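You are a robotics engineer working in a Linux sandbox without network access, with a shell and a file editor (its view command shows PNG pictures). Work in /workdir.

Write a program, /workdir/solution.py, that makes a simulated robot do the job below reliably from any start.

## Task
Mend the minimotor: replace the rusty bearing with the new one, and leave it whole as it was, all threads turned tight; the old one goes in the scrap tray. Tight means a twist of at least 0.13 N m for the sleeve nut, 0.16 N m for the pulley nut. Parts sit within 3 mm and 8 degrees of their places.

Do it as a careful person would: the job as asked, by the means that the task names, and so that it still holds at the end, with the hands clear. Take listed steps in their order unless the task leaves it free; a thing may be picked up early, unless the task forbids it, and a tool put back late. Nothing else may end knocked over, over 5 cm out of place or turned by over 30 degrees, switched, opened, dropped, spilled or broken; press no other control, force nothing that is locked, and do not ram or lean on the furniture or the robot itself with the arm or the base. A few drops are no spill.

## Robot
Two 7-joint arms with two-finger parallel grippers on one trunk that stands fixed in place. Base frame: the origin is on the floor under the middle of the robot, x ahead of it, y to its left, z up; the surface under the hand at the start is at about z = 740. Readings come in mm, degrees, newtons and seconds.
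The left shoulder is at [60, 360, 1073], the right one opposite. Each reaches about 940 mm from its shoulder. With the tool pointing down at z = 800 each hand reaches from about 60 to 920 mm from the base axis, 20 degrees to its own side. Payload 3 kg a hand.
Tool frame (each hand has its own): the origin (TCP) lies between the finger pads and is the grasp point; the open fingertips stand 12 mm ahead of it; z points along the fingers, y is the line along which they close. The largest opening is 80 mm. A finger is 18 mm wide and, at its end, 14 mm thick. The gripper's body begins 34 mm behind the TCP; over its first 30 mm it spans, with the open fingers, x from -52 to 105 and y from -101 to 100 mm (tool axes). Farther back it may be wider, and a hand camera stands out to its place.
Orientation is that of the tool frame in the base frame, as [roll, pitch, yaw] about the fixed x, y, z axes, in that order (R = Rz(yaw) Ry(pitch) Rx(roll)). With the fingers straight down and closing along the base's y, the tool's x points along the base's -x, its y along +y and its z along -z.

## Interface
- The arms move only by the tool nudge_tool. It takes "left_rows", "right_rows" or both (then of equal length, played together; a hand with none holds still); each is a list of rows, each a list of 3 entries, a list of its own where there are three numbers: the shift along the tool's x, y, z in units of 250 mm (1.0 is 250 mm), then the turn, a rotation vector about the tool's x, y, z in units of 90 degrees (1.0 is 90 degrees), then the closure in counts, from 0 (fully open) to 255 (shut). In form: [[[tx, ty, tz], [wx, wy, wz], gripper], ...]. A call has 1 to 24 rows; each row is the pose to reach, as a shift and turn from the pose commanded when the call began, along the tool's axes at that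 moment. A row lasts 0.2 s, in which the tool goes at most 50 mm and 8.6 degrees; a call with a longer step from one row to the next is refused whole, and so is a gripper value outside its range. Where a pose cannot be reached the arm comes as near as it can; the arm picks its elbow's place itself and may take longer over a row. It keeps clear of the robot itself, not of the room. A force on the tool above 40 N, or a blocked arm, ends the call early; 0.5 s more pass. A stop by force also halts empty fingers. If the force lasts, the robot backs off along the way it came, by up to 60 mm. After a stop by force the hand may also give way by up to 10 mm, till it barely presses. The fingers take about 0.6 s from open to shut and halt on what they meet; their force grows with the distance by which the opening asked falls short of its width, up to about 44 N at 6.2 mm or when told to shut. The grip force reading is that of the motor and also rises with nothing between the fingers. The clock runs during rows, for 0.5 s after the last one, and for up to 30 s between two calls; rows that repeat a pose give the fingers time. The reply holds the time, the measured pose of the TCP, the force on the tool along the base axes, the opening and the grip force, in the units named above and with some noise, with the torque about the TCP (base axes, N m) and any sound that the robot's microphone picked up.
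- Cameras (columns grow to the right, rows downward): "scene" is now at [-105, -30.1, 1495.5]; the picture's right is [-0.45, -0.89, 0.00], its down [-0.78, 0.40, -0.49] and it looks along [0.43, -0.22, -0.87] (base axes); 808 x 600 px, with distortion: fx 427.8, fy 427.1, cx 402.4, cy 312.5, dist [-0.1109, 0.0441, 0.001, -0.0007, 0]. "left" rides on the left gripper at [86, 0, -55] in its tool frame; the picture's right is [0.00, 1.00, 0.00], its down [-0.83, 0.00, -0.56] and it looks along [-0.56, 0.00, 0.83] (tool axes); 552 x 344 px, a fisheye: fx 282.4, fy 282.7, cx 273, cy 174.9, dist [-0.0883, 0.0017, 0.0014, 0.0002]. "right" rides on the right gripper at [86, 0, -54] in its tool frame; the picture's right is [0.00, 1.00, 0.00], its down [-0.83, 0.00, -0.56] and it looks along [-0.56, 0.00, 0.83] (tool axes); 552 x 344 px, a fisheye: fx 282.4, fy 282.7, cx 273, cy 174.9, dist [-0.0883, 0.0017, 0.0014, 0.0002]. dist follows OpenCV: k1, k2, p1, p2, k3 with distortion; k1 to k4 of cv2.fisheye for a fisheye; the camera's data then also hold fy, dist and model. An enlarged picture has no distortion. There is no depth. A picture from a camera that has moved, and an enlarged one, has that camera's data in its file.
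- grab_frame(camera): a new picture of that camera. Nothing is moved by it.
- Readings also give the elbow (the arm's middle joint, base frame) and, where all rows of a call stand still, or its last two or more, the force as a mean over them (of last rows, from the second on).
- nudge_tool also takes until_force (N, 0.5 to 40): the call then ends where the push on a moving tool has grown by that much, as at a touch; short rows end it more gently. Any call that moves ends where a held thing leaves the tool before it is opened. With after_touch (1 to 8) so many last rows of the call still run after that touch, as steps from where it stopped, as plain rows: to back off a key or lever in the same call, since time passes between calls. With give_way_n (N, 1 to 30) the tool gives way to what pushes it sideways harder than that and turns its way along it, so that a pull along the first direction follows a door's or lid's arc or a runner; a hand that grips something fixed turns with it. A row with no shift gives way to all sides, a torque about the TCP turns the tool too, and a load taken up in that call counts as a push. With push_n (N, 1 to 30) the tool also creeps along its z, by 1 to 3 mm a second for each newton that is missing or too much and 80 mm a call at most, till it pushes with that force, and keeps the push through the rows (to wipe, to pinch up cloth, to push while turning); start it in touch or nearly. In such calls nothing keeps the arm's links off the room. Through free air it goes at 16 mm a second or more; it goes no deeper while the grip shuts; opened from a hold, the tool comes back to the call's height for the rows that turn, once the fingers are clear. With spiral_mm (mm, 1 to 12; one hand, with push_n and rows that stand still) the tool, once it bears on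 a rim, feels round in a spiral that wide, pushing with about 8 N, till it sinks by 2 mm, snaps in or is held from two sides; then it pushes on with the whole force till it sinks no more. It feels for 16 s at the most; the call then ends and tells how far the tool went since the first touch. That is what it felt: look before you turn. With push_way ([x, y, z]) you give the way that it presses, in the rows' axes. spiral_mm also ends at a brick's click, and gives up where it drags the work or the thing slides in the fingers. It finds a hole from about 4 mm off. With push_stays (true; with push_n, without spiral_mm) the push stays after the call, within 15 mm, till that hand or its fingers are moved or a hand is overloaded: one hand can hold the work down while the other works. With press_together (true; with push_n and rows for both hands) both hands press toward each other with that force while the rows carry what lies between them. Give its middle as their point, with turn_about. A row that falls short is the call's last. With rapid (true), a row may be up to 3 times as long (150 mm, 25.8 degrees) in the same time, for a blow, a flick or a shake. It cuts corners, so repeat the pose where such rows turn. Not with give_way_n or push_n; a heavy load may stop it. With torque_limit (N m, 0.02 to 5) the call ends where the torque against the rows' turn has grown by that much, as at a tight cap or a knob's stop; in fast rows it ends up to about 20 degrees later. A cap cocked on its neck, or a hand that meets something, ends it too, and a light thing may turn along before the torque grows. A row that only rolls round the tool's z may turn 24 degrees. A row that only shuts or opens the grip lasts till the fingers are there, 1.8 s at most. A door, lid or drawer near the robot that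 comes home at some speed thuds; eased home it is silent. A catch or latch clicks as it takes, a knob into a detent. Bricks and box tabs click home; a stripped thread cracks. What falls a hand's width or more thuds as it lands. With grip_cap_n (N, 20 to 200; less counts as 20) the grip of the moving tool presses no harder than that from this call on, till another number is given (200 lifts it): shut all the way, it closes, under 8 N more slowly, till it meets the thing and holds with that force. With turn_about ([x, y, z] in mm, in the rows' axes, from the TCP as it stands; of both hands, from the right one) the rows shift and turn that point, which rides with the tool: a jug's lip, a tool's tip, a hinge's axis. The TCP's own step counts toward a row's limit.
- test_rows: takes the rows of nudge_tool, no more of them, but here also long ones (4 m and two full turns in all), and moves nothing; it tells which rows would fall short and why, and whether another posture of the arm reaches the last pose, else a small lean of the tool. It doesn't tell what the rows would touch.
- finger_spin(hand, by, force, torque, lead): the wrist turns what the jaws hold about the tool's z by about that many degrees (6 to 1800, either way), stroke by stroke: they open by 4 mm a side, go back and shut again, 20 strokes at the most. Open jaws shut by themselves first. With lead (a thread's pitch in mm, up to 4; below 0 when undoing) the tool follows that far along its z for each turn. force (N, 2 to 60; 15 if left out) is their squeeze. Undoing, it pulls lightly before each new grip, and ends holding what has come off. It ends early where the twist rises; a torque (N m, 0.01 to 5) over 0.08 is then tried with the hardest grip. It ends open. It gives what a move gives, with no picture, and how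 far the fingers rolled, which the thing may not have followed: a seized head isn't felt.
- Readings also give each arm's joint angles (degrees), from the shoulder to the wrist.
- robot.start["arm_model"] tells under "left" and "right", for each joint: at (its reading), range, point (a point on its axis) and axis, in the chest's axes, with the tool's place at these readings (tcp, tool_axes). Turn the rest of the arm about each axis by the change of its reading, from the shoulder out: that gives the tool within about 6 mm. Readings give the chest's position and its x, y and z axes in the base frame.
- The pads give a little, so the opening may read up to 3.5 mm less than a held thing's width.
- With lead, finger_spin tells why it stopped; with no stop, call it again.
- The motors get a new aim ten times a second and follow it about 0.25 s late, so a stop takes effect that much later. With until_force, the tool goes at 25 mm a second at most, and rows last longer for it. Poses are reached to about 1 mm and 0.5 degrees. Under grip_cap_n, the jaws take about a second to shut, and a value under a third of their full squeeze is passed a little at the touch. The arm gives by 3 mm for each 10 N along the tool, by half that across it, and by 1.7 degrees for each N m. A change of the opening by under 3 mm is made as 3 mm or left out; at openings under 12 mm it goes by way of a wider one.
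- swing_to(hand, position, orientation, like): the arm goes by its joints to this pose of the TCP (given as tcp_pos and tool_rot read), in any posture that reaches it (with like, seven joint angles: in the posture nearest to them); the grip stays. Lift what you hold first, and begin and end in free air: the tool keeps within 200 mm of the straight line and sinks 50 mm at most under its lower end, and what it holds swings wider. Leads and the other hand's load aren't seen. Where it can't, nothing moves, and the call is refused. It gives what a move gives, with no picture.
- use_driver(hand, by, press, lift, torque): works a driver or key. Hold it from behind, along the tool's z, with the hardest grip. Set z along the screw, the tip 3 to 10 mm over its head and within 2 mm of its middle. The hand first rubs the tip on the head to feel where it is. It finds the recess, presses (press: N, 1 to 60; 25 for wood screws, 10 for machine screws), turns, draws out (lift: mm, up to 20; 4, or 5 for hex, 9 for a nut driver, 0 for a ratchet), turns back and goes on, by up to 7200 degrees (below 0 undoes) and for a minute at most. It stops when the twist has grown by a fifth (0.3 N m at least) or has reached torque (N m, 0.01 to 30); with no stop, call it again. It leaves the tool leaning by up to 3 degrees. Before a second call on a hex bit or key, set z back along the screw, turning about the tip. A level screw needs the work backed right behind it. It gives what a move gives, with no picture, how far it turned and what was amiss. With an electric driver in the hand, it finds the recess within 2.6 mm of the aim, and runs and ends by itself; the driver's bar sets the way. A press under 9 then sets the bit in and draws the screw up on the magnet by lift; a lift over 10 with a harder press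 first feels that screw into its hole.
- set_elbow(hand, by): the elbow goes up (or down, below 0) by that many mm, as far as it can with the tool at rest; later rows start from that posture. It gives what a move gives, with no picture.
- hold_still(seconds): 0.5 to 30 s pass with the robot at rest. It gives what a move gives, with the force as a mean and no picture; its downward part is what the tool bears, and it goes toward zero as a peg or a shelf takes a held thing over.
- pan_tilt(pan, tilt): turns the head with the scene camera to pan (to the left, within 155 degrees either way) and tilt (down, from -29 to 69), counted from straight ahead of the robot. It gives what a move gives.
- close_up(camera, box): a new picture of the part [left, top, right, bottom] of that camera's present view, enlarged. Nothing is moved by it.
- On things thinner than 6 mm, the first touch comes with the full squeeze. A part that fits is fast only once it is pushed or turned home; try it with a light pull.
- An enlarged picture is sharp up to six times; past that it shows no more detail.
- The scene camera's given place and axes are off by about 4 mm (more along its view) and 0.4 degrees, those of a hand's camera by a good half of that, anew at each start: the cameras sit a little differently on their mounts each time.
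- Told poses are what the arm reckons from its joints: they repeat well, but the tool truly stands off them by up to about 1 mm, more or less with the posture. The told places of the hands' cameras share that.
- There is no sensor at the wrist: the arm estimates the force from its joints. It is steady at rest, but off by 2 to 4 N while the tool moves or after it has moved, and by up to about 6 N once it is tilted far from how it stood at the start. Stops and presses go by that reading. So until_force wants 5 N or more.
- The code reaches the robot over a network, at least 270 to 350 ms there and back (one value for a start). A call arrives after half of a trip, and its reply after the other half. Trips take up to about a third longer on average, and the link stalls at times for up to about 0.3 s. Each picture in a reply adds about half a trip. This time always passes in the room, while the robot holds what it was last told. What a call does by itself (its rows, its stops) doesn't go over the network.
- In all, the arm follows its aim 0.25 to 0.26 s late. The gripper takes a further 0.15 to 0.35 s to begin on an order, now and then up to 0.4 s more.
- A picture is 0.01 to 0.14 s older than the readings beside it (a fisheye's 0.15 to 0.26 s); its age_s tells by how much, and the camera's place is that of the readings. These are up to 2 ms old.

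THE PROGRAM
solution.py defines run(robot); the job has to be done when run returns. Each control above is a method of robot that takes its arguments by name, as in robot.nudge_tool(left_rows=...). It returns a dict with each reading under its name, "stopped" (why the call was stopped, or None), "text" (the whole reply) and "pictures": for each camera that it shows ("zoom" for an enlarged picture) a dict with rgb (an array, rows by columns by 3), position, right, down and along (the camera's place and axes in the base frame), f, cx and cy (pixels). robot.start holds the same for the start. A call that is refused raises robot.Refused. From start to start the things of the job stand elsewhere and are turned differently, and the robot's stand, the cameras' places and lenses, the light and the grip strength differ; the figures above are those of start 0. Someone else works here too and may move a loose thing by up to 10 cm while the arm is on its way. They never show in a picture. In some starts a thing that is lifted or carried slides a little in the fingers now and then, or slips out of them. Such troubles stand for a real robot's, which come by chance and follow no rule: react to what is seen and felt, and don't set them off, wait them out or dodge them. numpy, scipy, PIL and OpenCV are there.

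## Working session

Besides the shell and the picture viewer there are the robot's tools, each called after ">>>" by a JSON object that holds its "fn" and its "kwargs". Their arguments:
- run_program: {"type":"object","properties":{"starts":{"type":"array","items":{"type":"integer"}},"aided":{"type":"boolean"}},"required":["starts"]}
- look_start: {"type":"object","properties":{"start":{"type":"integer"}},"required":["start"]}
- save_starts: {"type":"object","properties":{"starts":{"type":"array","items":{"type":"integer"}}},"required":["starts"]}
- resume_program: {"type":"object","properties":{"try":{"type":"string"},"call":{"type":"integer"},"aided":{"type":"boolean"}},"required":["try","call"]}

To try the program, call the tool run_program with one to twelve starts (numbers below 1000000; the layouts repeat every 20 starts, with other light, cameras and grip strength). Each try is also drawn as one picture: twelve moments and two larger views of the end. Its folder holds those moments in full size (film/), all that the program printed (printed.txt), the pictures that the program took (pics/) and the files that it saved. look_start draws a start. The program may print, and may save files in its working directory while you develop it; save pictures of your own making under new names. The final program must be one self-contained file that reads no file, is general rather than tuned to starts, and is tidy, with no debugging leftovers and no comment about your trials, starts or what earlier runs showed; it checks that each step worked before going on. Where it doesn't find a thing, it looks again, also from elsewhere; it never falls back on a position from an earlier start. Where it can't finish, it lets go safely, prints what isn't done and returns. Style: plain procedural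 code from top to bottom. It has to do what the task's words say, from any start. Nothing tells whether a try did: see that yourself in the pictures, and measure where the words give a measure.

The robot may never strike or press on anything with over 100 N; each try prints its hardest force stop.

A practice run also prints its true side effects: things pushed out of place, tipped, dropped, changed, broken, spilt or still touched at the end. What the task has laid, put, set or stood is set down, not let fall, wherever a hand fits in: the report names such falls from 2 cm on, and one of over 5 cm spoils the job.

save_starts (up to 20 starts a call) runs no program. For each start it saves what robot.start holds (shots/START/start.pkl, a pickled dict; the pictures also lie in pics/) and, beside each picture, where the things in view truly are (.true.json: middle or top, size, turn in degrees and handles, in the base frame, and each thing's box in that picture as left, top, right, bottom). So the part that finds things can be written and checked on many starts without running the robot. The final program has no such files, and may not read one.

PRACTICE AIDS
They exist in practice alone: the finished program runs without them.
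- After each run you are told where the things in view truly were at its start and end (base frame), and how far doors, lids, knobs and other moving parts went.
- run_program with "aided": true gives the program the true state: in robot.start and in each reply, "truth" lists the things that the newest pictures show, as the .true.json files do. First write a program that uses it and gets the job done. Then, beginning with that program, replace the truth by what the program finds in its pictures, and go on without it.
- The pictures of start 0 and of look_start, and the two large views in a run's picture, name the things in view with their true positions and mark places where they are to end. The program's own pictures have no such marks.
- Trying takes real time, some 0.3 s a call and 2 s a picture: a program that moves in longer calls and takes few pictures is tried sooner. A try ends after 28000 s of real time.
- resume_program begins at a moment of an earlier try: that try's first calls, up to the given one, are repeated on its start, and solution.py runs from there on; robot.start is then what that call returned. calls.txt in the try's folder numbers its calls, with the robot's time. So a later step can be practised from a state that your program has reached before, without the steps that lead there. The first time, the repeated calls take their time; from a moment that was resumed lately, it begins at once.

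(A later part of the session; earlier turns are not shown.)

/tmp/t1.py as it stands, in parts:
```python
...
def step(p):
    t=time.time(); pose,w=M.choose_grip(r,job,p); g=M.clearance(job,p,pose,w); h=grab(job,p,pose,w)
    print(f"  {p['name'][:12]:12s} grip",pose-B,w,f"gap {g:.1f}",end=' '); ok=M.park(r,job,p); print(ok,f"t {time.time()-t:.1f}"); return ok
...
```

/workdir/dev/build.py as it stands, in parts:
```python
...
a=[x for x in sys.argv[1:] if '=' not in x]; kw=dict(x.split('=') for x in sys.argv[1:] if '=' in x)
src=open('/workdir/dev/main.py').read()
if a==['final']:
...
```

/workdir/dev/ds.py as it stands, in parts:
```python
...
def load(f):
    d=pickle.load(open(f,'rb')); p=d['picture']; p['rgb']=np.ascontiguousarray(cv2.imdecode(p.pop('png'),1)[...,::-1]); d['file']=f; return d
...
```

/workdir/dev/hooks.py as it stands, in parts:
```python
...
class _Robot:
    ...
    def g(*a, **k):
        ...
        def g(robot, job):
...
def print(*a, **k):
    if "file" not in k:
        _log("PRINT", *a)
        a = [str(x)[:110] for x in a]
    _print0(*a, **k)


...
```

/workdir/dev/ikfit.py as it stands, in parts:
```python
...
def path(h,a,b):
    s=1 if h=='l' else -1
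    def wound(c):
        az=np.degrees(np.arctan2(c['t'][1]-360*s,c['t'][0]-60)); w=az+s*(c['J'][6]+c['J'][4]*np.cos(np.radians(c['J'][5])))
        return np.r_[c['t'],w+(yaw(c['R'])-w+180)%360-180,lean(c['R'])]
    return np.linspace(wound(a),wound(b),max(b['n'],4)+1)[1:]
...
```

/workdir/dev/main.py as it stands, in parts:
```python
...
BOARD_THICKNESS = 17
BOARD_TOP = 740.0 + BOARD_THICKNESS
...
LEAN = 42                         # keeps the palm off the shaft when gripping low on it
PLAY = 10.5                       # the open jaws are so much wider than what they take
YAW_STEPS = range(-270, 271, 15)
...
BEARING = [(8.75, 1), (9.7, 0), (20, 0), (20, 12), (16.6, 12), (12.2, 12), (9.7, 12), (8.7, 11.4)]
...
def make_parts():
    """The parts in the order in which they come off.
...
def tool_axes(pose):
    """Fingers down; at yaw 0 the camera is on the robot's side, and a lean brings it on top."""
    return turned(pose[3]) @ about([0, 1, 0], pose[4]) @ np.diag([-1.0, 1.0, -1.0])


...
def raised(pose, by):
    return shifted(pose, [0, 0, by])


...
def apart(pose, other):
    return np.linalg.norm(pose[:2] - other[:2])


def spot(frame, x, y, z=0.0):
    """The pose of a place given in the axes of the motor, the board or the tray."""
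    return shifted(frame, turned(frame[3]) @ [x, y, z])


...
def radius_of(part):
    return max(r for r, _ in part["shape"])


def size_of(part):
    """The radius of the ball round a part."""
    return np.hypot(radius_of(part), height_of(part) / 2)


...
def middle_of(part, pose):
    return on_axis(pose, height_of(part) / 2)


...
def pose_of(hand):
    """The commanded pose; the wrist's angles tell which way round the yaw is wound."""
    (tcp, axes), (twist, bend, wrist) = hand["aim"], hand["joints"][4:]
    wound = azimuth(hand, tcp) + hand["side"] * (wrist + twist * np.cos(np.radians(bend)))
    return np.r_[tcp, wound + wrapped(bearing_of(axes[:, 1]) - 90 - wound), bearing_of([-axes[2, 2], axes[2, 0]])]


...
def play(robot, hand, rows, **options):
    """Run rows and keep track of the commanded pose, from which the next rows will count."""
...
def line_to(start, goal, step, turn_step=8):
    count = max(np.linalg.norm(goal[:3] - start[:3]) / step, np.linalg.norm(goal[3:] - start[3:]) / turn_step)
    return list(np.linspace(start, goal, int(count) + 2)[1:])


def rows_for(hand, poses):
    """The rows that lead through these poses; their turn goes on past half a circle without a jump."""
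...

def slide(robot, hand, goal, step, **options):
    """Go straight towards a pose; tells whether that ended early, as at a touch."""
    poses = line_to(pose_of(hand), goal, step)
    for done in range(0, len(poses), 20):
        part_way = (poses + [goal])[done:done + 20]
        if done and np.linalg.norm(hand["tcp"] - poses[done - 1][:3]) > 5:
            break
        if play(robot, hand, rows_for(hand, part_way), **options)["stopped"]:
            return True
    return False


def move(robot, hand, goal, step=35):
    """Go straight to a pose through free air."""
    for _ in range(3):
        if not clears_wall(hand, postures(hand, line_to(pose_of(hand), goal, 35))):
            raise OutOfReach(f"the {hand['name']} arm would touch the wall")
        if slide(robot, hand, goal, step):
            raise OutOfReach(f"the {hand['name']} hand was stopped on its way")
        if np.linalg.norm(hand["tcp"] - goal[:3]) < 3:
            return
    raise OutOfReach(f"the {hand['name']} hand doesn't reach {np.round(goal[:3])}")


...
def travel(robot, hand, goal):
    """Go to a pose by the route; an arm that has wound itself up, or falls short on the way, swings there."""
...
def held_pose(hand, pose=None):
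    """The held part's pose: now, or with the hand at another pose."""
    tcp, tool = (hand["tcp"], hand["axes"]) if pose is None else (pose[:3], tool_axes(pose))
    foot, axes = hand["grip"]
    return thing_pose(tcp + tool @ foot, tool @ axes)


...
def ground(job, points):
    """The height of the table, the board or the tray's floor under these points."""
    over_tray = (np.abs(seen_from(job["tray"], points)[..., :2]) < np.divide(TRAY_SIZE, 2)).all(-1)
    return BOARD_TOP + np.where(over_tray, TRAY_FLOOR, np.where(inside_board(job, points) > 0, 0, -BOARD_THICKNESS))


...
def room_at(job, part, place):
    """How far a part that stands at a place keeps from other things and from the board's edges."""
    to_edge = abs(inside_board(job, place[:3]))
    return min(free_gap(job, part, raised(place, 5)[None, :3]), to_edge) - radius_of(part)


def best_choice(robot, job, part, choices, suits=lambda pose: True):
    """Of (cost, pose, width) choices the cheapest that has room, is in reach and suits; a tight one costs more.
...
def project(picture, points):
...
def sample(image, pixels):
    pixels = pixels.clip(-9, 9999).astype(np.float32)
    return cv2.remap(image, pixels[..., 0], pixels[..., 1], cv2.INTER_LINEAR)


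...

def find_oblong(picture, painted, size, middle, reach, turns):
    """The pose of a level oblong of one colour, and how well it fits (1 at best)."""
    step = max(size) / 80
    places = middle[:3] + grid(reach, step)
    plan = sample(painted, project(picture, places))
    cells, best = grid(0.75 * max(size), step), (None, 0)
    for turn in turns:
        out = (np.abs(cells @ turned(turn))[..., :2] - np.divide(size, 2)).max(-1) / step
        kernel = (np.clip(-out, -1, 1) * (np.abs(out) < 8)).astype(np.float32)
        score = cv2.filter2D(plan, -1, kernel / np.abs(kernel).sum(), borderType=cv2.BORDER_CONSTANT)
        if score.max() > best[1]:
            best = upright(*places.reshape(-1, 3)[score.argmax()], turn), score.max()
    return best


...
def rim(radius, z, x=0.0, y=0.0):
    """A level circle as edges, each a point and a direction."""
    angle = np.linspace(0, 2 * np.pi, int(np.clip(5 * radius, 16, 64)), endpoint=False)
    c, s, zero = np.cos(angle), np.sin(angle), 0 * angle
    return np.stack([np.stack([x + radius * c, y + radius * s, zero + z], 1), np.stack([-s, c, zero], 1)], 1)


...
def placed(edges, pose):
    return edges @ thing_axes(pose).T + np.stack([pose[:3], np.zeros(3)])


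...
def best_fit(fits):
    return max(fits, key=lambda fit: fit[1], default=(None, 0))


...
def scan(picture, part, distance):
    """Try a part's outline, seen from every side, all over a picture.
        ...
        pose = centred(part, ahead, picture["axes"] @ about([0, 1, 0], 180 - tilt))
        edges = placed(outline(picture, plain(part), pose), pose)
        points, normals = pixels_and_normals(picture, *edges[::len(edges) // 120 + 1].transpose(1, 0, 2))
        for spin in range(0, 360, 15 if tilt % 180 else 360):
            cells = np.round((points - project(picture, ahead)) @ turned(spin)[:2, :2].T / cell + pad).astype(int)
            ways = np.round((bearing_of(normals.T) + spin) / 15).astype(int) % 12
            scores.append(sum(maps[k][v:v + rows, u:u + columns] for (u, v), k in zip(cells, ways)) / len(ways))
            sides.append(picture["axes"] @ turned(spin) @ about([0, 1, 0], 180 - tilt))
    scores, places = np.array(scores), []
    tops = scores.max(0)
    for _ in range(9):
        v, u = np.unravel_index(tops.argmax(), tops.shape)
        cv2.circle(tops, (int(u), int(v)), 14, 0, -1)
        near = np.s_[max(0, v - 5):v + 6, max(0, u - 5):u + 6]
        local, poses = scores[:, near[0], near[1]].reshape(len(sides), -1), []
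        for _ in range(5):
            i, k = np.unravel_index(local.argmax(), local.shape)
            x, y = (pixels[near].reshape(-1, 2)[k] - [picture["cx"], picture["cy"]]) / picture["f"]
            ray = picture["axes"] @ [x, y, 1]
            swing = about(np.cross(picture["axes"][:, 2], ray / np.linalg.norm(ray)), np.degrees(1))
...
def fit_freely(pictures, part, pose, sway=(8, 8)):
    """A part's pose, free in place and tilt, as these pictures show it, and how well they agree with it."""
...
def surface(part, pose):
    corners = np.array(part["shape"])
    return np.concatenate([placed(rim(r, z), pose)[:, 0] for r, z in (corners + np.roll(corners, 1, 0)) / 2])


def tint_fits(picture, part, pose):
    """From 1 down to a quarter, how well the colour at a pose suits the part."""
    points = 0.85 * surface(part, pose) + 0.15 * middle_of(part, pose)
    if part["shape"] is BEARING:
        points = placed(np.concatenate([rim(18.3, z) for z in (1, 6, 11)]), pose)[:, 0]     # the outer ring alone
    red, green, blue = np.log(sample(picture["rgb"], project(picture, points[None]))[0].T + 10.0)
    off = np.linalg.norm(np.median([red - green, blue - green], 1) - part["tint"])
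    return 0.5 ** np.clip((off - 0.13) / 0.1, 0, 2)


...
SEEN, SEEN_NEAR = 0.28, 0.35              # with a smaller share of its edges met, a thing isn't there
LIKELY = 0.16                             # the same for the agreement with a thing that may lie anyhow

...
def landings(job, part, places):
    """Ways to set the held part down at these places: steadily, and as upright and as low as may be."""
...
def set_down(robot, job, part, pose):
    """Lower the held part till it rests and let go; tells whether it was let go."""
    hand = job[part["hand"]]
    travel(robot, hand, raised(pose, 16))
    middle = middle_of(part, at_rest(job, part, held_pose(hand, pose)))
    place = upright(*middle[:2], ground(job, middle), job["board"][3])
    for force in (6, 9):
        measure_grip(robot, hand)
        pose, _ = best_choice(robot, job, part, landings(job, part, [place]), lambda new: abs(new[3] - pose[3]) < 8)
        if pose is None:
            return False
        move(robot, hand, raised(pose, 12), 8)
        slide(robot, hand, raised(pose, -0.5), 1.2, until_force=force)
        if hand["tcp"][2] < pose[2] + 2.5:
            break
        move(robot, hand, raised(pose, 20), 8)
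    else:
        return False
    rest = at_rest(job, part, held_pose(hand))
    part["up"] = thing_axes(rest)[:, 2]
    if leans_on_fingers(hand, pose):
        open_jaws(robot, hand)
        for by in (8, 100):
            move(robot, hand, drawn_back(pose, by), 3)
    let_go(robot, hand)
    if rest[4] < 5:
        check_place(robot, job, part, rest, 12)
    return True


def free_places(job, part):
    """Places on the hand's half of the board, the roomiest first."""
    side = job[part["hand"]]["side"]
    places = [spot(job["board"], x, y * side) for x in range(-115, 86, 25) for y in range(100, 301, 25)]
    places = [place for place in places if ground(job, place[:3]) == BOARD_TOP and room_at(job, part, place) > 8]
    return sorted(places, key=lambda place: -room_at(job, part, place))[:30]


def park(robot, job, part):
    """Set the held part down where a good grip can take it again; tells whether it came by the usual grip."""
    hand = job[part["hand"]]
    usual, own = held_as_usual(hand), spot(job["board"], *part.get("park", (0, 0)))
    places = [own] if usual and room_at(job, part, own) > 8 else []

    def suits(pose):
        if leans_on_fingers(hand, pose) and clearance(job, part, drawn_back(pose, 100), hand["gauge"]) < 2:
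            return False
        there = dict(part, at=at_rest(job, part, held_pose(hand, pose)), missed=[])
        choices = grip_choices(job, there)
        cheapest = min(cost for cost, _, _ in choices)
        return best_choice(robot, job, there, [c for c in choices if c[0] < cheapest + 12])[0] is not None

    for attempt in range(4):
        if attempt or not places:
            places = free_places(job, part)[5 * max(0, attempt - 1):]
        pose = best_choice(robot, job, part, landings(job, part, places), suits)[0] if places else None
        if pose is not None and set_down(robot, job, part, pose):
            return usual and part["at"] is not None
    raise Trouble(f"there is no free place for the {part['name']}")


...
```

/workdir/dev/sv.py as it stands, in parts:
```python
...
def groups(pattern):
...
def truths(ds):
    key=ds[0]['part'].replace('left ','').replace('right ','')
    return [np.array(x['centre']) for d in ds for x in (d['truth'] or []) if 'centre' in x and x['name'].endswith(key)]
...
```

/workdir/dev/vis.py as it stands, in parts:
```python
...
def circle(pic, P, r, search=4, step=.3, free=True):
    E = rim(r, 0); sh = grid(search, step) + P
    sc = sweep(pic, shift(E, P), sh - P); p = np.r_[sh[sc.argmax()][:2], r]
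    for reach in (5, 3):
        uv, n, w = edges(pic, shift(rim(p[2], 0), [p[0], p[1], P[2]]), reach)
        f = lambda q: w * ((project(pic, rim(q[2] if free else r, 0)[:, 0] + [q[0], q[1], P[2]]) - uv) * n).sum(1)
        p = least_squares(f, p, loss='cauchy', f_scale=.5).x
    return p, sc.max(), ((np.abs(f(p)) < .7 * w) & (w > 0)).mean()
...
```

```bash
cd /workdir && grep -n "FORCED DROP\|PRINT\|OUTCOME\| ST" runs/044_start228/log.txt | cut -c1-200 | tail -16; echo; python3 dev/lg.py 044_start228 268 294 1 | cut -c1-190 | tail -42
```

```text
109:  66  161.4       FORCED DROP pulley nut at [100.47 250.24 203.  ]
113:  67  167.4   PRINT the pulley nut slipped out; trying again
164:  95  213.9 OUTCOME ok pulley nut 138s
190: 108  234.5       FORCED DROP pulley at [-27.77 223.87 214.69]
194: 109  238.7   PRINT the pulley slipped out; trying again
247: 139  289.3 OUTCOME ok pulley 75s
274: 153  315.6       FORCED DROP collar at [ 25.37 240.55  90.47]
278: 154  318.4   PRINT the collar slipped out; trying again
330: 183  360.8 OUTCOME ok collar 72s
375: 211  463.0       FORCED DROP left sleeve nut at [-30.3  205.26  89.19]
379: 212  465.9   PRINT the left sleeve nut slipped out; trying again
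479: 286  595.7       . l 2r  [425.7, 199.6, 813.2] [179.8, 0.5, 150.0] F [0.0, 2.3, 2.6] M [-0.32, -0.13, 0.01] w 18.9 g 47.1 j7 13.3 J [-17, 12, 35, 155, -27, 16, 13] E [203, 354, 1367] STOP stopped
483: 289  605.3       . l 14r  [425.2, 199.4, 813.4] [-180.0, 0.0, 150.1] F [-0.8, 1.2, 0.5] M [-0.11, -0.22, 0.04] w 18.9 g 46.9 j7 -5.8 J [23, 10, 1, 156, 0, 15, -6] E [183, 307, 1371] STOP stopped 
487: 289  605.3 OUTCOME FAIL left sleeve nut from call 183 the left hand was stopped on its way
488: 289  605.3 PRINT Stopped: the left hand was stopped on its way. Not done: take off the left sleeve nut, take off the right sleeve nut, take off the end shield, look at the rusty bearing, scrap th
490: 290  606.8   . l 14r {'until_force': 6} [425.1, 199.5, 813.3] [-180.0, 0.0, 150.1] F [-0.9, 1.8, 1.8] M [-0.15, -0.21, 0.04] w 18.9 g 46.9 j7 -5.8 J [23, 10, 1, 156, 0, 15, -6] E [183, 307, 1371]

268 566.7 . l 5r [497.6 175.6 987.5] [179.8 -33.9 45.2] F [-1.3 0.4 -1.0] M [-0.18] w 79.8 g 0.1
269 566.7 view m057 slant 0 rel [70.03 209.99 0.] [('sleeve nut' [426.0 200.0 797.0] 29.0 'tilt' 0) ('sleeve nut' [455.0 -51.0 885.0] -90.0 'tilt' 0)]
271 572.6 . l 10r [390.3 268.4 986.5] [-179.9 -5.7 104.8] F [0.7 0.1 1.6] M [-0.07] w 79.8 g 0.1
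272 572.6 view m058 slant 28 rel [-47.46 203.25 9.11] [('sleeve nut' [426.0 200.0 797.0] 29.0 'tilt' 0) ('sleeve nut' [455.0 -51.0 885.0] -90.0 'tilt' 0)]
272 572.6 SIGHTING s058 left sleeve nut credit 0.30 pose [425.43 199.23 780.64 0. 0. 0.] middle [425.43 199.23 796.64]
272 572.6 > take left sleeve nut
272 572.6 > choose_grip left sleeve nut
274 577.6 . l 1r [390.4 268.4 986.5] [-179.9 -5.8 104.8] F [0.7 0.2 1.4] M [-0.05] w 29.4 g 0.0
275 579.9 . l 7r [426.1 199.3 986.8] [-179.9 -0.3 150.3] F [-0.5 1.1 -1.2] M [-0.15] w 29.4 g 0.0
276 581.8 . l 5r [425.4 199.1 851.6] [179.8 -0.1 150.2] F [0.2 0.9 0.0] M [-0.06] w 29.4 g 0.0
277 581.8 m059 sight met 0.68 pose [425.61 199.56 780.8 0. 0. -104.79] off [0.18 0.33 0.17 0. 0. -104.79]
278 584.0 . l 3r [426.0 199.5 840.9] [-179.9 0.0 149.8] F [-0.1 0.6 0.7] M [0.19] w 29.4 g 0.0
279 586.9 . l 10r {uf: 8} [425.3 199.9 816.5] [-179.9 0.0 149.8] F [-1.0 -0.2 0.5] M [0.07] w 29.4 g 0.2
280 588.6 . l 1r [425.3 200.0 816.2] [-179.9 0.0 149.8] F [-0.8 0.0 0.9] M [0.02] w 18.9 g 47.4
281 590.5 . l 5r {uf: 30} [426.1 200.1 821.6] [-179.9 0.0 149.8] F [-1.1 1.0 0.0] M [-0.11] w 18.9 g 47.1
282 592.0 . l 3r {uf: 15} [425.5 199.9 829.8] [-179.9 0.0 149.8] F [-0.4 1.0 -0.1] M [0.04] w 18.9 g 46.8
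282 592.0 > park left sleeve nut
284 592.0 > set_down left sleeve nut [424.65 200.21 792.56 -30.01 0.]
285 594.4 . l 3r [425.8 199.7 814.9] [179.7 0.5 150.3] F [-2.4 2.5 21.6] M [0.02] w 18.9 g 47.5
286 595.7 . l 2r [425.7 199.6 813.2] [179.8 0.5 150.0] F [0.0 2.3 2.6] M [0.01] w 18.9 g 47.1 STOP r2 the force on the tool passed its limit at 40 N (the readings are from after the stop)
286 595.7 > swing_over left [424.65 200.21 808.56 -30.01 0.]
287 599.4 . l 14r [424.6 200.2 1056.9] [179.8 0.6 150.0] F [-0.4 0.7 0.9] M [0.02] w 18.9 g 47.1
288 601.6 . swing {'hand': 'left' 'position': [424.6496515636418 200.20801963062317 1057.0] 'orientation': [180.0 0.0 149.99193889324638] 'like': [23.67102524467227 -25.305167087711276 0.012
289 605.3 . l 14r [425.2 199.4 813.4] [-180.0 0.0 150.1] F [-0.8 1.2 0.5] M [0.04] w 18.9 g 46.9 STOP r14 the force on the tool passed its limit at 40 N (the readings are from after the stop
289 605.3 ! set_down OutOfReach the left hand was stopped on its way
289 605.3 ! park OutOfReach the left hand was stopped on its way
289 605.3 ! handle OutOfReach the left hand was stopped on its way
289 605.3 OUTCOME FAIL left sleeve nut from call 183 the left hand was stopped on its way
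289 605.3 PRINT Stopped: the left hand was stopped on its way. Not done: take off the left sleeve nut take off the right sleeve nut take off the end shield look at the rusty bearing scrap th
289 605.3 > withdraw
290 606.8 . l 14r {uf: 6} [425.1 199.5 813.3] [-180.0 0.0 150.1] F [-0.9 1.8 1.8] M [0.04] w 18.9 g 46.9 STOP r2 touch
291 608.1 . l 1r [425.1 199.5 813.3] [-180.0 0.0 150.1] F [-0.8 1.3 0.7] M [0.05] w 29.1 g 0.1
292 610.2 . l 6r [424.7 199.6 986.9] [-180.0 0.1 150.1] F [-0.7 0.4 -0.7] M [-0.12] w 29.1 g 0.0
293 613.4 . l 11r [561.0 475.1 1116.6] [179.8 -0.5 -179.9] F [-2.1 0.2 1.2] M [0.09] w 29.1 g 0.1
294 614.7 . r 2r [559.5 -485.4 1116.5] [179.9 0.0 179.9] F [0.6 0.8 1.0] M [0.03] w 80.1 g 0.1
294 614.7 END
```

```bash
cd /workdir && grep -n "drive pulley'" runs/044_start228/log.txt | sed -E "s/^([0-9]+): *([0-9]+) +([0-9.]+) .*('drive pulley', \[[^]]*\]).*/\2 \3 \4/" | uniq -f2 | head -20; echo; python3 dev/lg.py 044_start228 108 140 1 | grep -v "^[0-9]* [0-9.]* \. l .*w 79" | cut -c1-170 | grep -v measure_grip | head -40
```

```text
5 9.1 'drive pulley', [455.0, -5.0, 911.0]
64 161.4 'drive pulley', [455.0, -6.0, 911.0]
114 245.0 'drive pulley', [423.0, 240.0, 769.0]
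133 280.5 'drive pulley', [421.0, 275.0, 785.0]
139 289.3 'drive pulley', [420.0, 276.0, 769.0]
277 581.8 'drive pulley', [431.0, 204.0, 769.0]

108 234.5 . l 2r [455.1 -5.7 971.7] [-179.9 0.0 -179.9] F [0.1 1.0 -1.4] M [-0.14] w 27.6 g 47.4
108 234.5 FORCED DROP pulley at [-27.77 223.87 214.69]
109 238.7 . l 16r [420.0 274.9 972.0] [179.8 -0.1 180.0] F [-0.8 0.6 1.4] M [0.05] w 37.5 g 0.1 ['heard: thud']
109 238.7 ! set_down Lost the pulley slipped out
109 238.7 ! park Lost the pulley slipped out
109 238.7 PRINT the pulley slipped out; trying again
110 240.4 . l 4r [419.9 274.9 1007.2] [179.8 -0.1 180.0] F [-0.2 0.2 0.7] M [-0.11] w 37.5 g 0.1
110 240.4 > search pulley
112 242.9 . l 6r [460.5 276.3 987.1] [-179.7 -33.6 179.8] F [0.0 -0.6 1.2] M [-0.02] w 37.5 g 0.0
113 245.0 . l 1r [460.2 276.3 986.8] [-179.6 -34.0 179.8] F [0.3 -0.5 1.4] M [-0.04] w 80.1 g 0.0
114 245.0 view m027 slant 0 rel [-35.15 279.94 0.] [('drive pulley' [423.0 240.0 769.0] -89.0 'tilt' 0)]
116 251.2 . l 12r [405.5 311.7 986.8] [-179.9 -6.0 105.2] F [0.0 0.0 -0.4] M [0.11] w 80.1 g 0.0
117 251.2 view m028 slant 28 rel [-31.55 243. 2.08] [('drive pulley' [423.0 240.0 769.0] -89.0 'tilt' 0)]
117 251.2 SIGHTING s028 pulley credit 0.30 pose [422.99 240.2 757. 0.75 0. 0.] middle [422.99 240.2 768.9]
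117 251.2 > take pulley
117 251.2 > choose_grip pulley
119 257.0 . l 1r [405.6 311.8 986.8] [180.0 -6.0 105.1] F [0.0 0.2 -0.3] M [0.12] w 37.8 g 0.0
120 260.1 . l 11r [423.1 239.8 987.1] [179.8 0.0 -179.1] F [-0.1 1.0 0.3] M [0.05] w 37.8 g 0.0
121 262.3 . l 6r [422.8 240.0 819.8] [179.8 0.0 -179.2] F [-0.5 0.0 1.6] M [0.13] w 37.8 g 0.1
122 262.3 m029 sight met 0.70 pose [422.84 239.44 757.09 0.75 0. -175.54] off [-0.15 -0.76 0.09 0. 0. -175.54]
123 264.3 . l 2r [422.8 239.2 810.3] [-179.7 0.1 -179.2] F [1.4 0.4 1.0] M [0.1] w 37.8 g 0.1
124 267.2 . l 10r {uf: 8} [422.6 239.6 785.2] [179.8 0.0 -179.2] F [0.2 0.3 1.2] M [0.06] w 37.8 g 0.0
125 268.7 . l 1r [422.6 239.7 785.2] [179.8 0.0 -179.2] F [0.3 0.5 1.3] M [0.04] w 27.6 g 47.8
126 270.6 . l 5r {uf: 30} [422.2 239.9 790.0] [-179.7 0.0 -179.2] F [0.3 1.0 -1.7] M [-0.04] w 27.6 g 47.0
127 272.2 . l 3r {uf: 15} [422.6 239.8 798.8] [179.8 -0.1 -179.3] F [-0.1 0.8 -0.8] M [-0.12] w 27.6 g 47.1
127 272.2 > park pulley
129 272.2 > set_down pulley [419.85 274.96 785.2 0.29 0.]
130 276.1 . l 10r [422.5 239.8 972.2] [179.8 -0.1 -179.2] F [-0.4 -0.3 -1.5] M [-0.02] w 27.6 g 46.7
131 277.6 . l 3r [419.5 274.6 972.0] [-179.7 -0.1 -179.7] F [-1.3 -0.1 -1.4] M [0.03] w 27.6 g 47.1
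132 280.5 . l 10r [420.2 275.1 801.5] [-179.7 -0.1 -179.8] F [0.0 0.2 0.2] M [0.06] w 27.6 g 46.9
135 283.0 . l 2r [420.1 276.0 797.0] [179.8 -0.1 -179.8] F [-0.1 0.0 0.2] M [0.06] w 27.6 g 47.2
136 286.3 . l 12r {uf: 6} [420.1 276.0 785.1] [179.9 -0.1 -179.8] F [0.2 0.6 1.5] M [0.13] w 27.6 g 47.0
137 287.6 . l 1r [419.9 276.0 784.2] [179.9 -0.1 -179.8] F [-0.5 0.7 2.0] M [0.06] w 37.5 g 0.1
138 289.3 . l 4r [420.0 276.3 819.3] [179.9 -0.1 -179.7] F [-0.7 0.0 1.0] M [-0.04] w 37.5 g 0.0
139 289.3 m031 sight met 0.70 pose [420.31 275.26 757.18 -0.25 0. -176.55] off [0.04 0.3 0.18 0. 0. 0.84]
139 289.3 OUTCOME ok pulley 75s
139 289.3 ===== 3 take off the collar
139 289.3 > take collar
139 289.3 > choose_grip collar
140 291.6 . l 1r [420.0 276.2 819.2] [179.9 -0.1 -179.8] F [-0.8 0.0 1.0] M [-0.04] w 33.6 g 0.1
```

```bash
cd /workdir && grep -n "passed its limit" runs/044_start229/log.txt | cut -c1-160; N=$(grep "passed its limit" runs/044_start229/log.txt | head -1 | awk '{print $1}'); python3 dev/lg.py 044_start229 $((N-8)) $((N+6)) 1 | cut -c1-180 | head -30; echo; grep "SIGHTING.*collar" runs/044_start219/log.txt | awk '$7>0.1' | cut -c1-150 | head; grep "shaft collar'" runs/044_start219/log.txt | sed -E "s/^ *([0-9]+) +([0-9.]+) .*(m[0-9]+).*('shaft collar', \[[^)]*\)).*/\1 \3 \4/" | head -12
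```

```text
1788:1045 2033.5     . l 1r  [488.6, 419.0, 785.3] [180.0, 0.0, -149.9] F [-1.2, -0.8, 2.0] M [-0.17, -0.28, 0.33] w 27.5 g 39.8 j7 23.3 J [-9, 18, 1, 149, -2, 
1038 2019.7 . l 1r [487.6 420.5 808.0] [179.9 -46.2 135.4] F [-0.2 0.9 1.3] M [0.11] w 37.8 g 0.0
1039 2022.0 . l 7r [487.1 421.6 987.5] [179.9 -46.1 135.4] F [0.3 0.8 1.8] M [0.2] w 37.8 g 0.0
1040 2025.2 . l 12r [488.7 418.6 987.5] [-179.8 -0.1 -149.8] F [-1.4 -0.7 -0.1] M [0.01] w 37.8 g 0.1
1041 2027.3 . l 6r [489.3 418.3 820.1] [-179.8 -0.2 -149.9] F [0.2 0.3 -0.8] M [0.18] w 37.8 g 0.0
1042 2027.3 m177 sight met 0.76 pose [488.67 419.06 756.92 30. 0. -140.08] off [-0.16 0.37 -0.08 0. 0. -305.07]
1043 2029.3 . l 3r [488.9 418.3 810.3] [-179.8 -0.2 -149.9] F [0.1 0.8 0.0] M [0.02] w 37.8 g 0.1
1044 2032.2 . l 10r {uf: 8} [488.7 418.9 784.7] [179.7 0.0 -149.9] F [-0.2 1.1 0.9] M [0.13] w 37.8 g 0.0
1045 2033.5 . l 1r [488.6 419.0 785.3] [180.0 0.0 -149.9] F [-1.2 -0.8 2.0] M [0.33] w 27.5 g 39.8 STOP r1 the force on the tool passed its limit at 40 N (the readings are from aft
1046 2035.4 . l 5r {uf: 30} [489.0 419.0 790.0] [180.0 0.0 -149.9] F [-1.7 -0.9 -1.2] M [-0.08] w 27.5 g 40.1
1047 2036.8 . l 3r {uf: 15} [488.8 419.0 798.9] [180.0 0.0 -149.9] F [-0.8 -0.2 -2.6] M [0.04] w 27.5 g 40.3
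1047 2036.8 > fit pulley
1048 2039.7 . l 10r [488.3 418.9 972.1] [180.0 0.0 -149.9] F [-0.2 -0.4 -2.5] M [0.07] w 27.5 g 39.5
1049 2043.1 . l 13r [504.4 191.7 980.2] [179.9 -0.1 179.4] F [-0.4 0.8 -3.2] M [0.1] w 27.5 g 39.5
1050 2043.1 m178 measure_grip met 0.62 pose [505.44 191.38 951.47 -0.7 0.11 -90.99] off [1. -0.37 -0.43 -0. -0.04 -45.39]
1051 2043.1 m179 sight_motor met 0.62 pose [504.28 192.8 757.02 -0.73 0. -5.72] off [-0.3 0.1 -0.01 -0.05 0. -5.72]

 124  255.8            truth [('end shield', [455.0, -4.0, 871.0], -90.0), ('shaft collar', [455.0, -4.0, 893.0], -90.0)]
144 m032 'shaft collar', [467.0, 11.0, 899.0], -170.0, 'tilt', 90)
147 m033 'shaft collar', [467.0, 11.0, 899.0], -170.0, 'tilt', 90)
150 m034 'shaft collar', [467.0, 11.0, 899.0], -170.0, 'tilt', 90)
153 m035 'shaft collar', [467.0, 11.0, 899.0], -170.0, 'tilt', 90)
```

```bash
cd /workdir; cat > dev/jumps.py <<'EOF'
# list pure shifts of things at rest, from the truth lines in aided logs
import re,glob,sys,numpy as np
for f in sorted(glob.glob('runs/*/log.txt')):
    last={}; step=''; out=[]; n=0; steps=0
    for l in open(f):
        if '=====' in l: step=l.split('=====')[1].strip(); steps+=1
        for name,c,yaw in re.findall(r"\('([a-z ]+)', (\[[^]]*\]), (-?[0-9.]+)",l):
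            n+=1; c=np.array(eval(c)); yaw=float(yaw); call=int(l.split()[0])
            if name=='sleeve nut': continue
            if name in last:
                c0,y0,call0,s0=last[name]
                d=np.linalg.norm(c[:2]-c0[:2])
                if 12<d<105 and abs(c[2]-c0[2])<0.6 and c[2]<775 and name.split()[-1] not in s0.split()[-1:]+step.split()[-1:]:
                    out.append(f"{name} {d:.0f}mm dyaw {yaw-y0:.0f} calls {call0}-{call} [{s0} .. {step}]")
                elif 12<d<105 and abs(c[2]-c0[2])<0.6 and c[2]<775 and s0!=step:
                    out.append(f"{name} {d:.0f}mm dyaw {yaw-y0:.0f} calls {call0}-{call} [{s0} .. {step}]")
            last[name]=(c,yaw,call,step)
    if n and steps>6: print(f.split('/')[1],steps,'; '.join(out))
EOF
python3 dev/jumps.py | cut -c1-230 | awk 'NF>2' | head -40; python3 dev/jumps.py | wc -l
```

```text
024_start1 17 drive pulley 72mm dyaw 1 calls 93-395 [2 take off the pulley .. 15 put back the pulley]
025_start4 17 end shield 51mm dyaw 0 calls 228-297 [6 take off the end shield .. 11 put back the end shield]
86
```

```bash
cd /workdir && cat > dev/jumps.py <<'EOF'
# pure shifts of things at rest, from the truth lines in aided logs
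import re,glob,sys,numpy as np
tot=0
for f in sorted(glob.glob('runs/*/log.txt')):
    last={}; step=''; out=[]; n=0; steps=0; drops=0; sl=[]
    for l in open(f):
        if '=====' in l: step=l.split('=====')[1].strip(); steps+=1
        drops+='FORCED' in l
        for name,c,yaw in re.findall(r"\('([a-z ]+)', (\[[^]]*\]), (-?[0-9.]+)",l):
            n+=1; c=np.array(eval(c)); yaw=float(yaw); call=int(l.split()[0])
            if name=='sleeve nut':
                if abs(c[2]-773)<0.6:
                    for c0,y0,call0,s0 in sl:
                        d=np.linalg.norm(c[:2]-c0[:2])
                        if 12<d<105 and abs(yaw-y0)<1.5 and not any(np.linalg.norm(c[:2]-e[0][:2])<5 for e in sl) and 'off the right' not in step:
                            out.append(f"sleeve {d:.0f}mm {call0}-{call} [{s0[:2]}..{step[:2]}]"); break
                    sl.append((c,yaw,call,step))
                continue
            if name in last:
                c0,y0,call0,s0=last[name]
                d=np.linalg.norm(c[:2]-c0[:2])
                if 12<d<105 and abs(c[2]-c0[2])<0.6 and c[2]<775 and (s0!=step or (abs(yaw-y0)<1.5 and call-call0<8)):
                    out.append(f"{name} {d:.0f}mm dyaw {yaw-y0:.0f} {call0}-{call} [{s0[:2]}..{step[:2]}]")
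            last[name]=(c,yaw,call,step)
    if n and steps>4:
        tot+=1
        if out: print(f.split('/')[1],steps,'lab' if drops else '','; '.join(out))
print(tot)
EOF
python3 dev/jumps.py | cut -c1-200; grep -l "slipped\|missed" runs/04[03]_*/printed.txt | wc -l; for d in runs/040_* runs/043_*; do echo -n "$(basename $d):$(grep -c close_up $d/calls.txt) "; done
```

```text
024_start1 17  drive pulley 72mm dyaw 1 93-395 [2 ..15]
025_start4 17  end shield 51mm dyaw 0 228-297 [6 ..11]
030_start0 13 lab sleeve 25mm 290-312 [4 ..4 ]
030_start7 17 lab sleeve 83mm 220-493 [4 ..12]
030_start9 17 lab sleeve 48mm 212-237 [4 ..4 ]
031_start18 16 lab sleeve 38mm 317-342 [4 ..4 ]
036_start101 16 lab sleeve 62mm 296-542 [5 ..12]; sleeve 54mm 262-691 [4 ..13]
036_start103 17 lab sleeve 81mm 186-992 [4 ..13]
036_start109 17 lab sleeve 74mm 265-637 [4 ..13]
039_start206 17 lab sleeve 38mm 300-1102 [4 ..13]
039_start211 17 lab sleeve 58mm 662-687 [12..12]
039_start212 17 lab sleeve 53mm 564-793 [5 ..12]
044_start221 17 lab sleeve 59mm 806-826 [13..13]
044_start223 17 lab sleeve 15mm 285-310 [4 ..4 ]
044_start224 17 lab sleeve 19mm 233-258 [4 ..4 ]
044_start228 5 lab drive pulley 73mm dyaw 1 139-277 [2 ..4 ]
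89
10
040_start74:86 040_start75:87 040_start76:81 040_start77:81 040_start78:104 040_start79:84 040_start80:83 040_start81:84 040_start82:84 040_start83:88 040_start84:81 040_start85:104 043_start86:94 043_start87:81 043_start88:93 043_start89:81 043_start90:87 043_start91:84 043_start92:81 043_start93:87 043_start94:91 043_start95:84 043_start96:81 043_start97:81 
```

```bash
cd /workdir && python3 - <<'EOF'
s=open('dev/main.py').read()
def rep(a,b):
    global s
    assert s.count(a)==1,(s.count(a),a)
    s=s.replace(a,b)
rep('''def slide(robot, hand, goal, step, **options):
    """Go straight towards a pose; tells whether that ended early, as at a touch."""
    poses = line_to(pose_of(hand), goal, step)
    for done in range(0, len(poses), 20):
        part_way = (poses + [goal])[done:done + 20]
        if done and np.linalg.norm(hand["tcp"] - poses[done - 1][:3]) > 5:
            break
        if play(robot, hand, rows_for(hand, part_way), **options)["stopped"]:
            return True
    return False
''','''def eased_in(rows):
    """The rows, with more ahead of them if the first one alone would turn the hand too far."""
    shift, turn, opening = rows[0]
    shares = np.linspace(0, 1, int(np.linalg.norm(turn) / 8.4) + 2)[1:-1]
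    return ([(share * shift, share * turn, opening) for share in shares] + rows)[:24]


def is_at(hand, pose, slack):
    askew = np.degrees(Rotation.from_matrix(hand["axes"].T @ tool_axes(pose)).magnitude())
    return np.linalg.norm(hand["tcp"] - pose[:3]) < slack and askew < slack + 2


def slide(robot, hand, goal, step, **options):
    """Go straight towards a pose; tells whether that ended early, as at a touch."""
    poses = line_to(pose_of(hand), goal, step)
    for done in range(0, len(poses), 20):
        if done and not is_at(hand, poses[done - 1], 5):
            break
        if play(robot, hand, eased_in(rows_for(hand, (poses + [goal])[done:done + 20])), **options)["stopped"]:
            return True
    return False
''')
rep('''        if np.linalg.norm(hand["tcp"] - goal[:3]) < 3:
            return
    raise OutOfReach''','''        if is_at(hand, goal, 3):
            return
    raise OutOfReach''')
rep('''    """Lower the held part till it rests and let go; tells whether it was let go."""
    hand = job[part["hand"]]
    travel(robot, hand, raised(pose, 16))
''','''    """Lower the held part till it rests and let go, unless something is in the way; tells whether it was let go."""
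    hand = job[part["hand"]]
    try:
        travel(robot, hand, raised(pose, TALLEST + 5))
    except OutOfReach:
        return False
''')
rep('''        move(robot, hand, raised(pose, 12), 8)
        slide(robot, hand, raised(pose, -0.5), 1.2, until_force=force)
        if hand["tcp"][2] < pose[2] + 2.5:
            break
        move(robot, hand, raised(pose, 20), 8)
''','''        move(robot, hand, raised(pose, TALLEST + 3), 8)
        if not slide(robot, hand, raised(pose, 8), 2, until_force=force + 1):
            slide(robot, hand, raised(pose, -0.5), 1.2, until_force=force)
        if hand["tcp"][2] < pose[2] + 2.5:
            break
        move(robot, hand, raised(pose, TALLEST + 5), 8)
''')
rep('''def free_places(job, part):
    """Places on the hand's half of the board, the roomiest first."""
    side = job[part["hand"]]["side"]
    places = [spot(job["board"], x, y * side) for x in range(-115, 86, 25) for y in range(100, 301, 25)]
    places = [place for place in places if ground(job, place[:3]) == BOARD_TOP and room_at(job, part, place) > 8]
    return sorted(places, key=lambda place: -room_at(job, part, place))[:30]
''','''def free_places(job, part, blocked):
    """Places away from blocked ones, the roomiest first: on the hand's half of the board, then beyond its end."""
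    board, side = job["board"], job[part["hand"]]["side"]
    places = [spot(board, x, y * side) for x in range(-115, 86, 25) for y in range(100, 301, 25)]
    places += [spot(board, x, 420 * side, -BOARD_THICKNESS) for x in (-65, -40, -15)]
    places = [place for place in places if ground(job, place[:3]) == place[2] and room_at(job, part, place) > 8
              and all(apart(place, other) > 2 * radius_of(part) + 50 for other in blocked)]
    return sorted(places, key=lambda place: (-place[2], -room_at(job, part, place)))[:30]
''')
rep('''    places = [own] if usual and room_at(job, part, own) > 8 else []
''','''    places, blocked = [own] if usual and room_at(job, part, own) > 8 else [], []
''')
rep('''            places = free_places(job, part)[5 * max(0, attempt - 1):]
        pose = best_choice(robot, job, part, landings(job, part, places), suits)[0] if places else None
        if pose is not None and set_down(robot, job, part, pose):
            return usual and part["at"] is not None
''','''            places = free_places(job, part, blocked)
        pose = best_choice(robot, job, part, landings(job, part, places), suits)[0] if places else None
        if pose is not None:
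            if set_down(robot, job, part, pose):
                return usual and part["at"] is not None
            blocked.append(held_pose(hand, pose))
''')
rep('''PLAY = 10.5  ''','''TALLEST = 32                      # no part that stands on the board is higher than this
PLAY = 10.5  ''')
open('dev/main.py','w').write(s)
EOF
awk 'length>120' dev/main.py
grep "SIGHTING" runs/044_start219/log.txt | grep collar | sed -E 's/ +/ /g' | cut -c1-150 | head -14; grep " view " runs/044_start219/log.txt | sed -E 's/ +/ /g' | cut -c1-70 | sed -n 3,14p; cat dev/sv.py | head -40
```

```text
 138 277.7 view m030 slant 0 rel [ 24.63 239.71 0. ] []
 141 281.7 view m031 slant 0 rel [ 69.57 210.14 0. ] []
 144 286.5 view m032 slant 0 rel [ 0. 0. 150.] [('shaft collar', [467.
 147 290.4 view m033 slant 0 rel [ 0. 0. 120.] [('shaft collar', [467.
 150 294.2 view m034 slant 0 rel [ 0. 0. 175.] [('shaft collar', [467.
 153 298.9 view m035 slant 0 rel [69.86 70.14 0. ] [('shaft collar', [
 156 303.7 view m036 slant 0 rel [-70.43 209.86 0. ] []
 159 307.9 view m037 slant 0 rel [-70.14 69.86 0. ] []
 162 312.6 view m038 slant 0 rel [ 70.14 -69.86 0. ] []
 165 317.0 view m039 slant 0 rel [-69.86 -70.14 0. ] []
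 168 322.5 view m040 slant 0 rel [169.57 210.35 0. ] []
 171 326.8 view m041 slant 0 rel [169.86 70.35 0. ] []
# offline replay of recorded search views: sv.py 'RUNGLOB' [verbose]
import sys,time,os; sys.path.insert(0,'/workdir/dev')
from ds import *
def groups(pattern):
    for run in sorted(glob.glob(f'/workdir/runs/{pattern}')):
        cur=None
        if not os.path.exists(run+'/log.txt'): continue
        for l in open(run+'/log.txt'):
            m=re.search(r'view (m\d+) slant (\d+)',l)
            if not m: continue
            if m[2]=='0':
                if cur: yield cur
                cur=[f'{run}/{m[1]}.pkl']
            elif cur: cur.append(f'{run}/{m[1]}.pkl')
        if cur: yield cur
def job_of(d):
    parts=M.make_parts()
    for n,a in d['ats'].items(): parts[n]['at']=a
    return dict(parts=parts,board=d['board'],tray=d['tray'])
def truths(ds):
    key=ds[0]['part'].replace('left ','').replace('right ','')
    return [np.array(x['centre']) for d in ds for x in (d['truth'] or []) if 'centre' in x and x['name'].endswith(key)]
def replay(files):
    ds=[load(f) for f in files]; job=job_of(ds[0]); part=job['parts'][ds[0]['part']]; asked=[]
    def view(robot,job,part,point,slant,radius):
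        if not slant: return ds[0]['picture']
        near=[d for d in ds[1:] if np.linalg.norm((d['point'][:3]-point[:3])[:2])<15]
        asked.append((point,bool(near)))
        return min(near,key=lambda d:np.linalg.norm(d['point'][:3]-point[:3]))['picture'] if near else None
    M.view_from_above=view
    return ds,job,part,list(M.sightings(None,job,part,ds[0]['point'])),asked
if __name__=='__main__':
    for files in groups(sys.argv[1]):
        if len(sys.argv)>2 and not re.search(sys.argv[2],load(files[0])['part']): continue
        t=time.time(); ds,job,part,out,asked=replay(files); T=truths(ds)
        err=lambda p:min([np.linalg.norm(c-p) for c in T],default=99)
        inview=min([np.linalg.norm(c[:2]-ds[0]['point'][:2]) for c in T],default=999)
        print(files[0][14:-4],part['name'],f'in {inview:.0f} z{ds[0]["point"][2]-757:.0f}',' | '.join(f'{"T" if err(M.middle_of(part,p))<3 else "f"} {m:.2f} e{err(M.middle_of(part,p)):.1f} t{p[4]:.0f}' for p,m in out),
              'unseen',[f'{err(p):.0f}' for p,ok in asked if not ok],f'{time.time()-t:.1f}s',flush=True)
```

```bash
cd /workdir && cat > dev/t219.py <<'EOF'
import sys; sys.path.insert(0,'/workdir/dev')
from ds import *
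import cv2
ims=[]
for m in sys.argv[2:]:
    d=load(f'/workdir/runs/{sys.argv[1]}/{m}.pkl'); p=d['picture']
    parts=M.make_parts(); part=parts[d['part']]
    im=p['rgb'].copy()
    T=[np.array(x['centre']) for x in d['truth'] if x['name'].endswith(d['part'].split()[-1])]
    for poses in M.scan(p,part,np.linalg.norm(d['point']-p['position'])):
        fits=[M.fit_freely([p],part,q) for q in poses]
        pose,a=M.best_fit(fits); mid=M.middle_of(part,pose)
        uv=M.project(p,mid); 
        e=min(np.linalg.norm(M.project(p,t)-uv) for t in T)
        print(m,np.round(mid),'tilt',round(pose[4]),f'agree {a:.2f} tint {M.tint_fits(p,part,pose):.2f} px err {e:.0f}') if e<60 or a>0.15 else None
        cv2.circle(im,tuple(int(x) for x in uv),6,(255,0,0),2)
    ims.append(cv2.resize(im,(420,420)))
cv2.imwrite('/workdir/view/a.png',np.hstack(ims)[...,::-1])
EOF
python3 dev/t219.py 044_start219 m032 m033 m034
```

```text
m032 [ 386. -106.  903.] tilt 22 agree 0.34 tint 0.25 px err 335
m032 [534. -47. 892.] tilt 68 agree 0.31 tint 0.25 px err 196
m032 [506.  -9. 907.] tilt 106 agree 0.42 tint 0.25 px err 106
m032 [ 534. -112.  906.] tilt 78 agree 0.26 tint 0.25 px err 335
m032 [506.  -1. 907.] tilt 74 agree 0.39 tint 0.25 px err 99
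m032 [547. -43. 905.] tilt 85 agree 0.27 tint 0.25 px err 230
m033 [365.  -4. 866.] tilt 67 agree 0.25 tint 0.25 px err 262
m033 [364. -24. 865.] tilt 114 agree 0.27 tint 0.25 px err 274
m033 [537. -49. 883.] tilt 111 agree 0.29 tint 0.25 px err 248
m033 [365.  12. 866.] tilt 114 agree 0.28 tint 0.25 px err 258
m034 [395. -98. 924.] tilt 33 agree 0.44 tint 0.25 px err 253
m034 [499.  -1. 929.] tilt 72 agree 0.41 tint 0.25 px err 73
m034 [ 519. -113.  931.] tilt 69 agree 0.17 tint 0.25 px err 276
m034 [ 520. -101.  927.] tilt 111 agree 0.24 tint 0.25 px err 247
m034 [524.   7. 932.] tilt 78 agree 0.16 tint 0.25 px err 123
m034 [347.   4. 930.] tilt 57 agree 0.25 tint 0.25 px err 241
m034 [349. -11. 931.] tilt 123 agree 0.28 tint 0.25 px err 244
m034 [535. -36. 934.] tilt 84 agree 0.37 tint 0.25 px err 176
```

View /workdir/view/a.png

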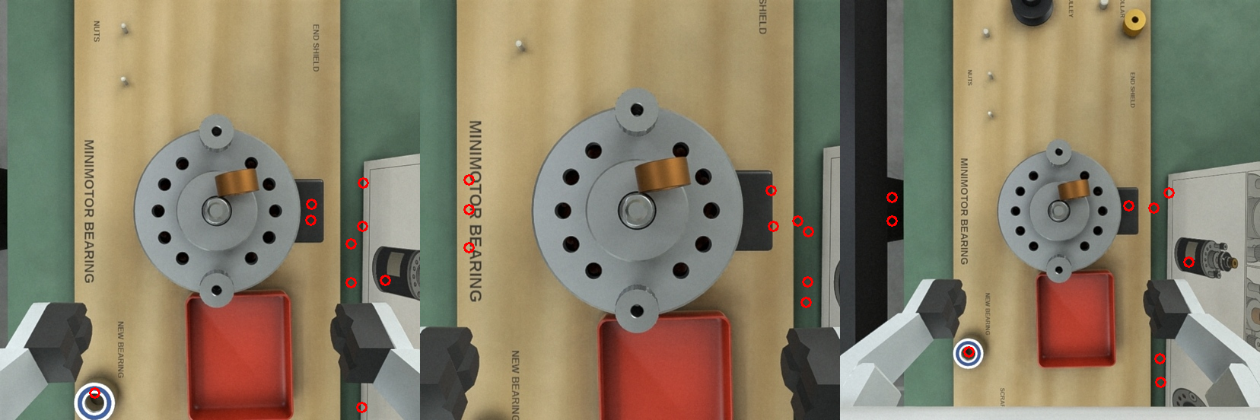

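```bash
cd /workdir && nproc && python3 - <<'EOF'
s=open('dev/main.py').read()
def rep(a,b):
    global s
    assert s.count(a)==1,(s.count(a),a)
    s=s.replace(a,b)
rep('''    scores, places = np.array(scores), []
    tops = scores.max(0)
''','''    scores, places = np.array(scores), []
    colours = cv2.blur(sample(picture["rgb"], pixels), (5, 5))
    tops = scores.max(0) * cv2.dilate(tint_likeness(part, tints(colours)), np.ones((21, 21))) ** TINT_POWER
''')
rep('''def tint_fits(picture, part, pose):
    """From 1 down to a quarter, how well the colour at a pose suits the part."""
    points = 0.85 * surface(part, pose) + 0.15 * middle_of(part, pose)
    if part["shape"] is BEARING:
        points = placed(np.concatenate([rim(18.3, z) for z in (1, 6, 11)]), pose)[:, 0]     # the outer ring alone
    red, green, blue = np.log(sample(picture["rgb"], project(picture, points[None]))[0].T + 10.0)
    off = np.linalg.norm(np.median([red - green, blue - green], 1) - part["tint"])
    return 0.5 ** np.clip((off - 0.13) / 0.1, 0, 2)
''','''def tint_fits(picture, part, pose):
    """How well the colour at a pose suits the part."""
    points = 0.85 * surface(part, pose) + 0.15 * middle_of(part, pose)
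    if part["shape"] is BEARING:
        points = placed(np.concatenate([rim(18.3, z) for z in (1, 6, 11)]), pose)[:, 0]     # the outer ring alone
    return tint_likeness(part, np.median(tints(sample(picture["rgb"], project(picture, points[None]))[0]), 0))
''')
rep('''def find_oblong(''','''def tints(colours):
    return np.log((colours[..., [0, 2]] + 10.0) / (colours[..., [1]] + 10.0))


def tint_likeness(part, tint):
    """From 1 down to a quarter, how well a tint suits a part."""
    return 0.5 ** np.clip((np.linalg.norm(tint - part["tint"], axis=-1) - 0.13) / 0.1, 0, 2)


def find_oblong(''')
s=s.replace("LIKELY = 0.16 ","TINT_POWER = 1\nLIKELY = 0.16 ")
open('dev/main.py','w').write(s)
EOF
cat > dev/scanev.py <<'EOF'
import sys,os; os.environ['OMP_NUM_THREADS']='1'; sys.path.insert(0,'/workdir/dev')
from sv import *
import cv2; cv2.setNumThreads(1)
from multiprocessing import Pool
def one(f):
    try: d=load(f)
    except Exception: return None
    part=M.make_parts()[d['part']]; p=d['picture']; T=truths([d])
    known=[M.middle_of(part,a) for n,a in d['ats'].items() if a is not None and 'sleeve' in n and n!=d['part']]
    T=[t for t in T if np.linalg.norm(t[:2]-d['point'][:2])<75 and abs(t[2]-d['point'][2]-10)<45 and all(np.linalg.norm(t-k)>6 for k in known)]
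    if not T: return None
    dist=np.linalg.norm(d['point']-p['position']); out=[]
    for power in (0,0.5,1):
        M.TINT_POWER=power
        errs=[min(np.linalg.norm(M.project(p,M.middle_of(part,q))-M.project(p,t)) for t in T for q in poses)*dist/p['f'] for poses in M.scan(p,part,dist)]
        out.append(next((i for i,e in enumerate(errs) if e<0.3*M.size_of(part)),9))
    return f[14:-4],d['part'].split()[-2] if 'nut' in d['part'] or 'bearing' in d['part'] else d['part'],out
if __name__=='__main__':
    files=[g[0] for pat in sys.argv[1:] for g in groups(pat)]
    R=[r for r in Pool(int(os.environ.get('N',4))).map(one,files,4) if r]
    import pickle; pickle.dump(R,open('/tmp/scanev.pkl','wb'))
    for k in sorted({r[1] for r in R}):
        A=np.array([r[2] for r in R if r[1]==k]); print(k,len(A),'missed',(A==9).sum(0),'mean rank',A.mean(0).round(2))
    print([r for r in R if (r[2][0]==9)!=(r[2][2]==9) or (r[2][0]==9)!=(r[2][1]==9)])
EOF
time N=$(nproc) timeout 560 python3 dev/scanev.py '044_*' '039_*'
```

```text
2
collar 38 missed [3 0 0] mean rank [0.82 0.   0.  ]
end shield 27 missed [0 0 0] mean rank [0.07 0.07 0.07]
new 57 missed [0 0 0] mean rank [0.04 0.02 0.02]
pulley 66 missed [0 0 0] mean rank [0.18 0.05 0.05]
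rusty 32 missed [3 3 3] mean rank [1.22 1.03 1.03]
sleeve 89 missed [2 2 2] mean rank [0.85 0.72 0.72]
[('044_start219/m032', 'collar', [9, 0, 0]), ('044_start219/m033', 'collar', [9, 0, 0]), ('044_start219/m034', 'collar', [9, 0, 0])]
real	2m33.338s
user	4m52.195s
sys	0m5.786s
```

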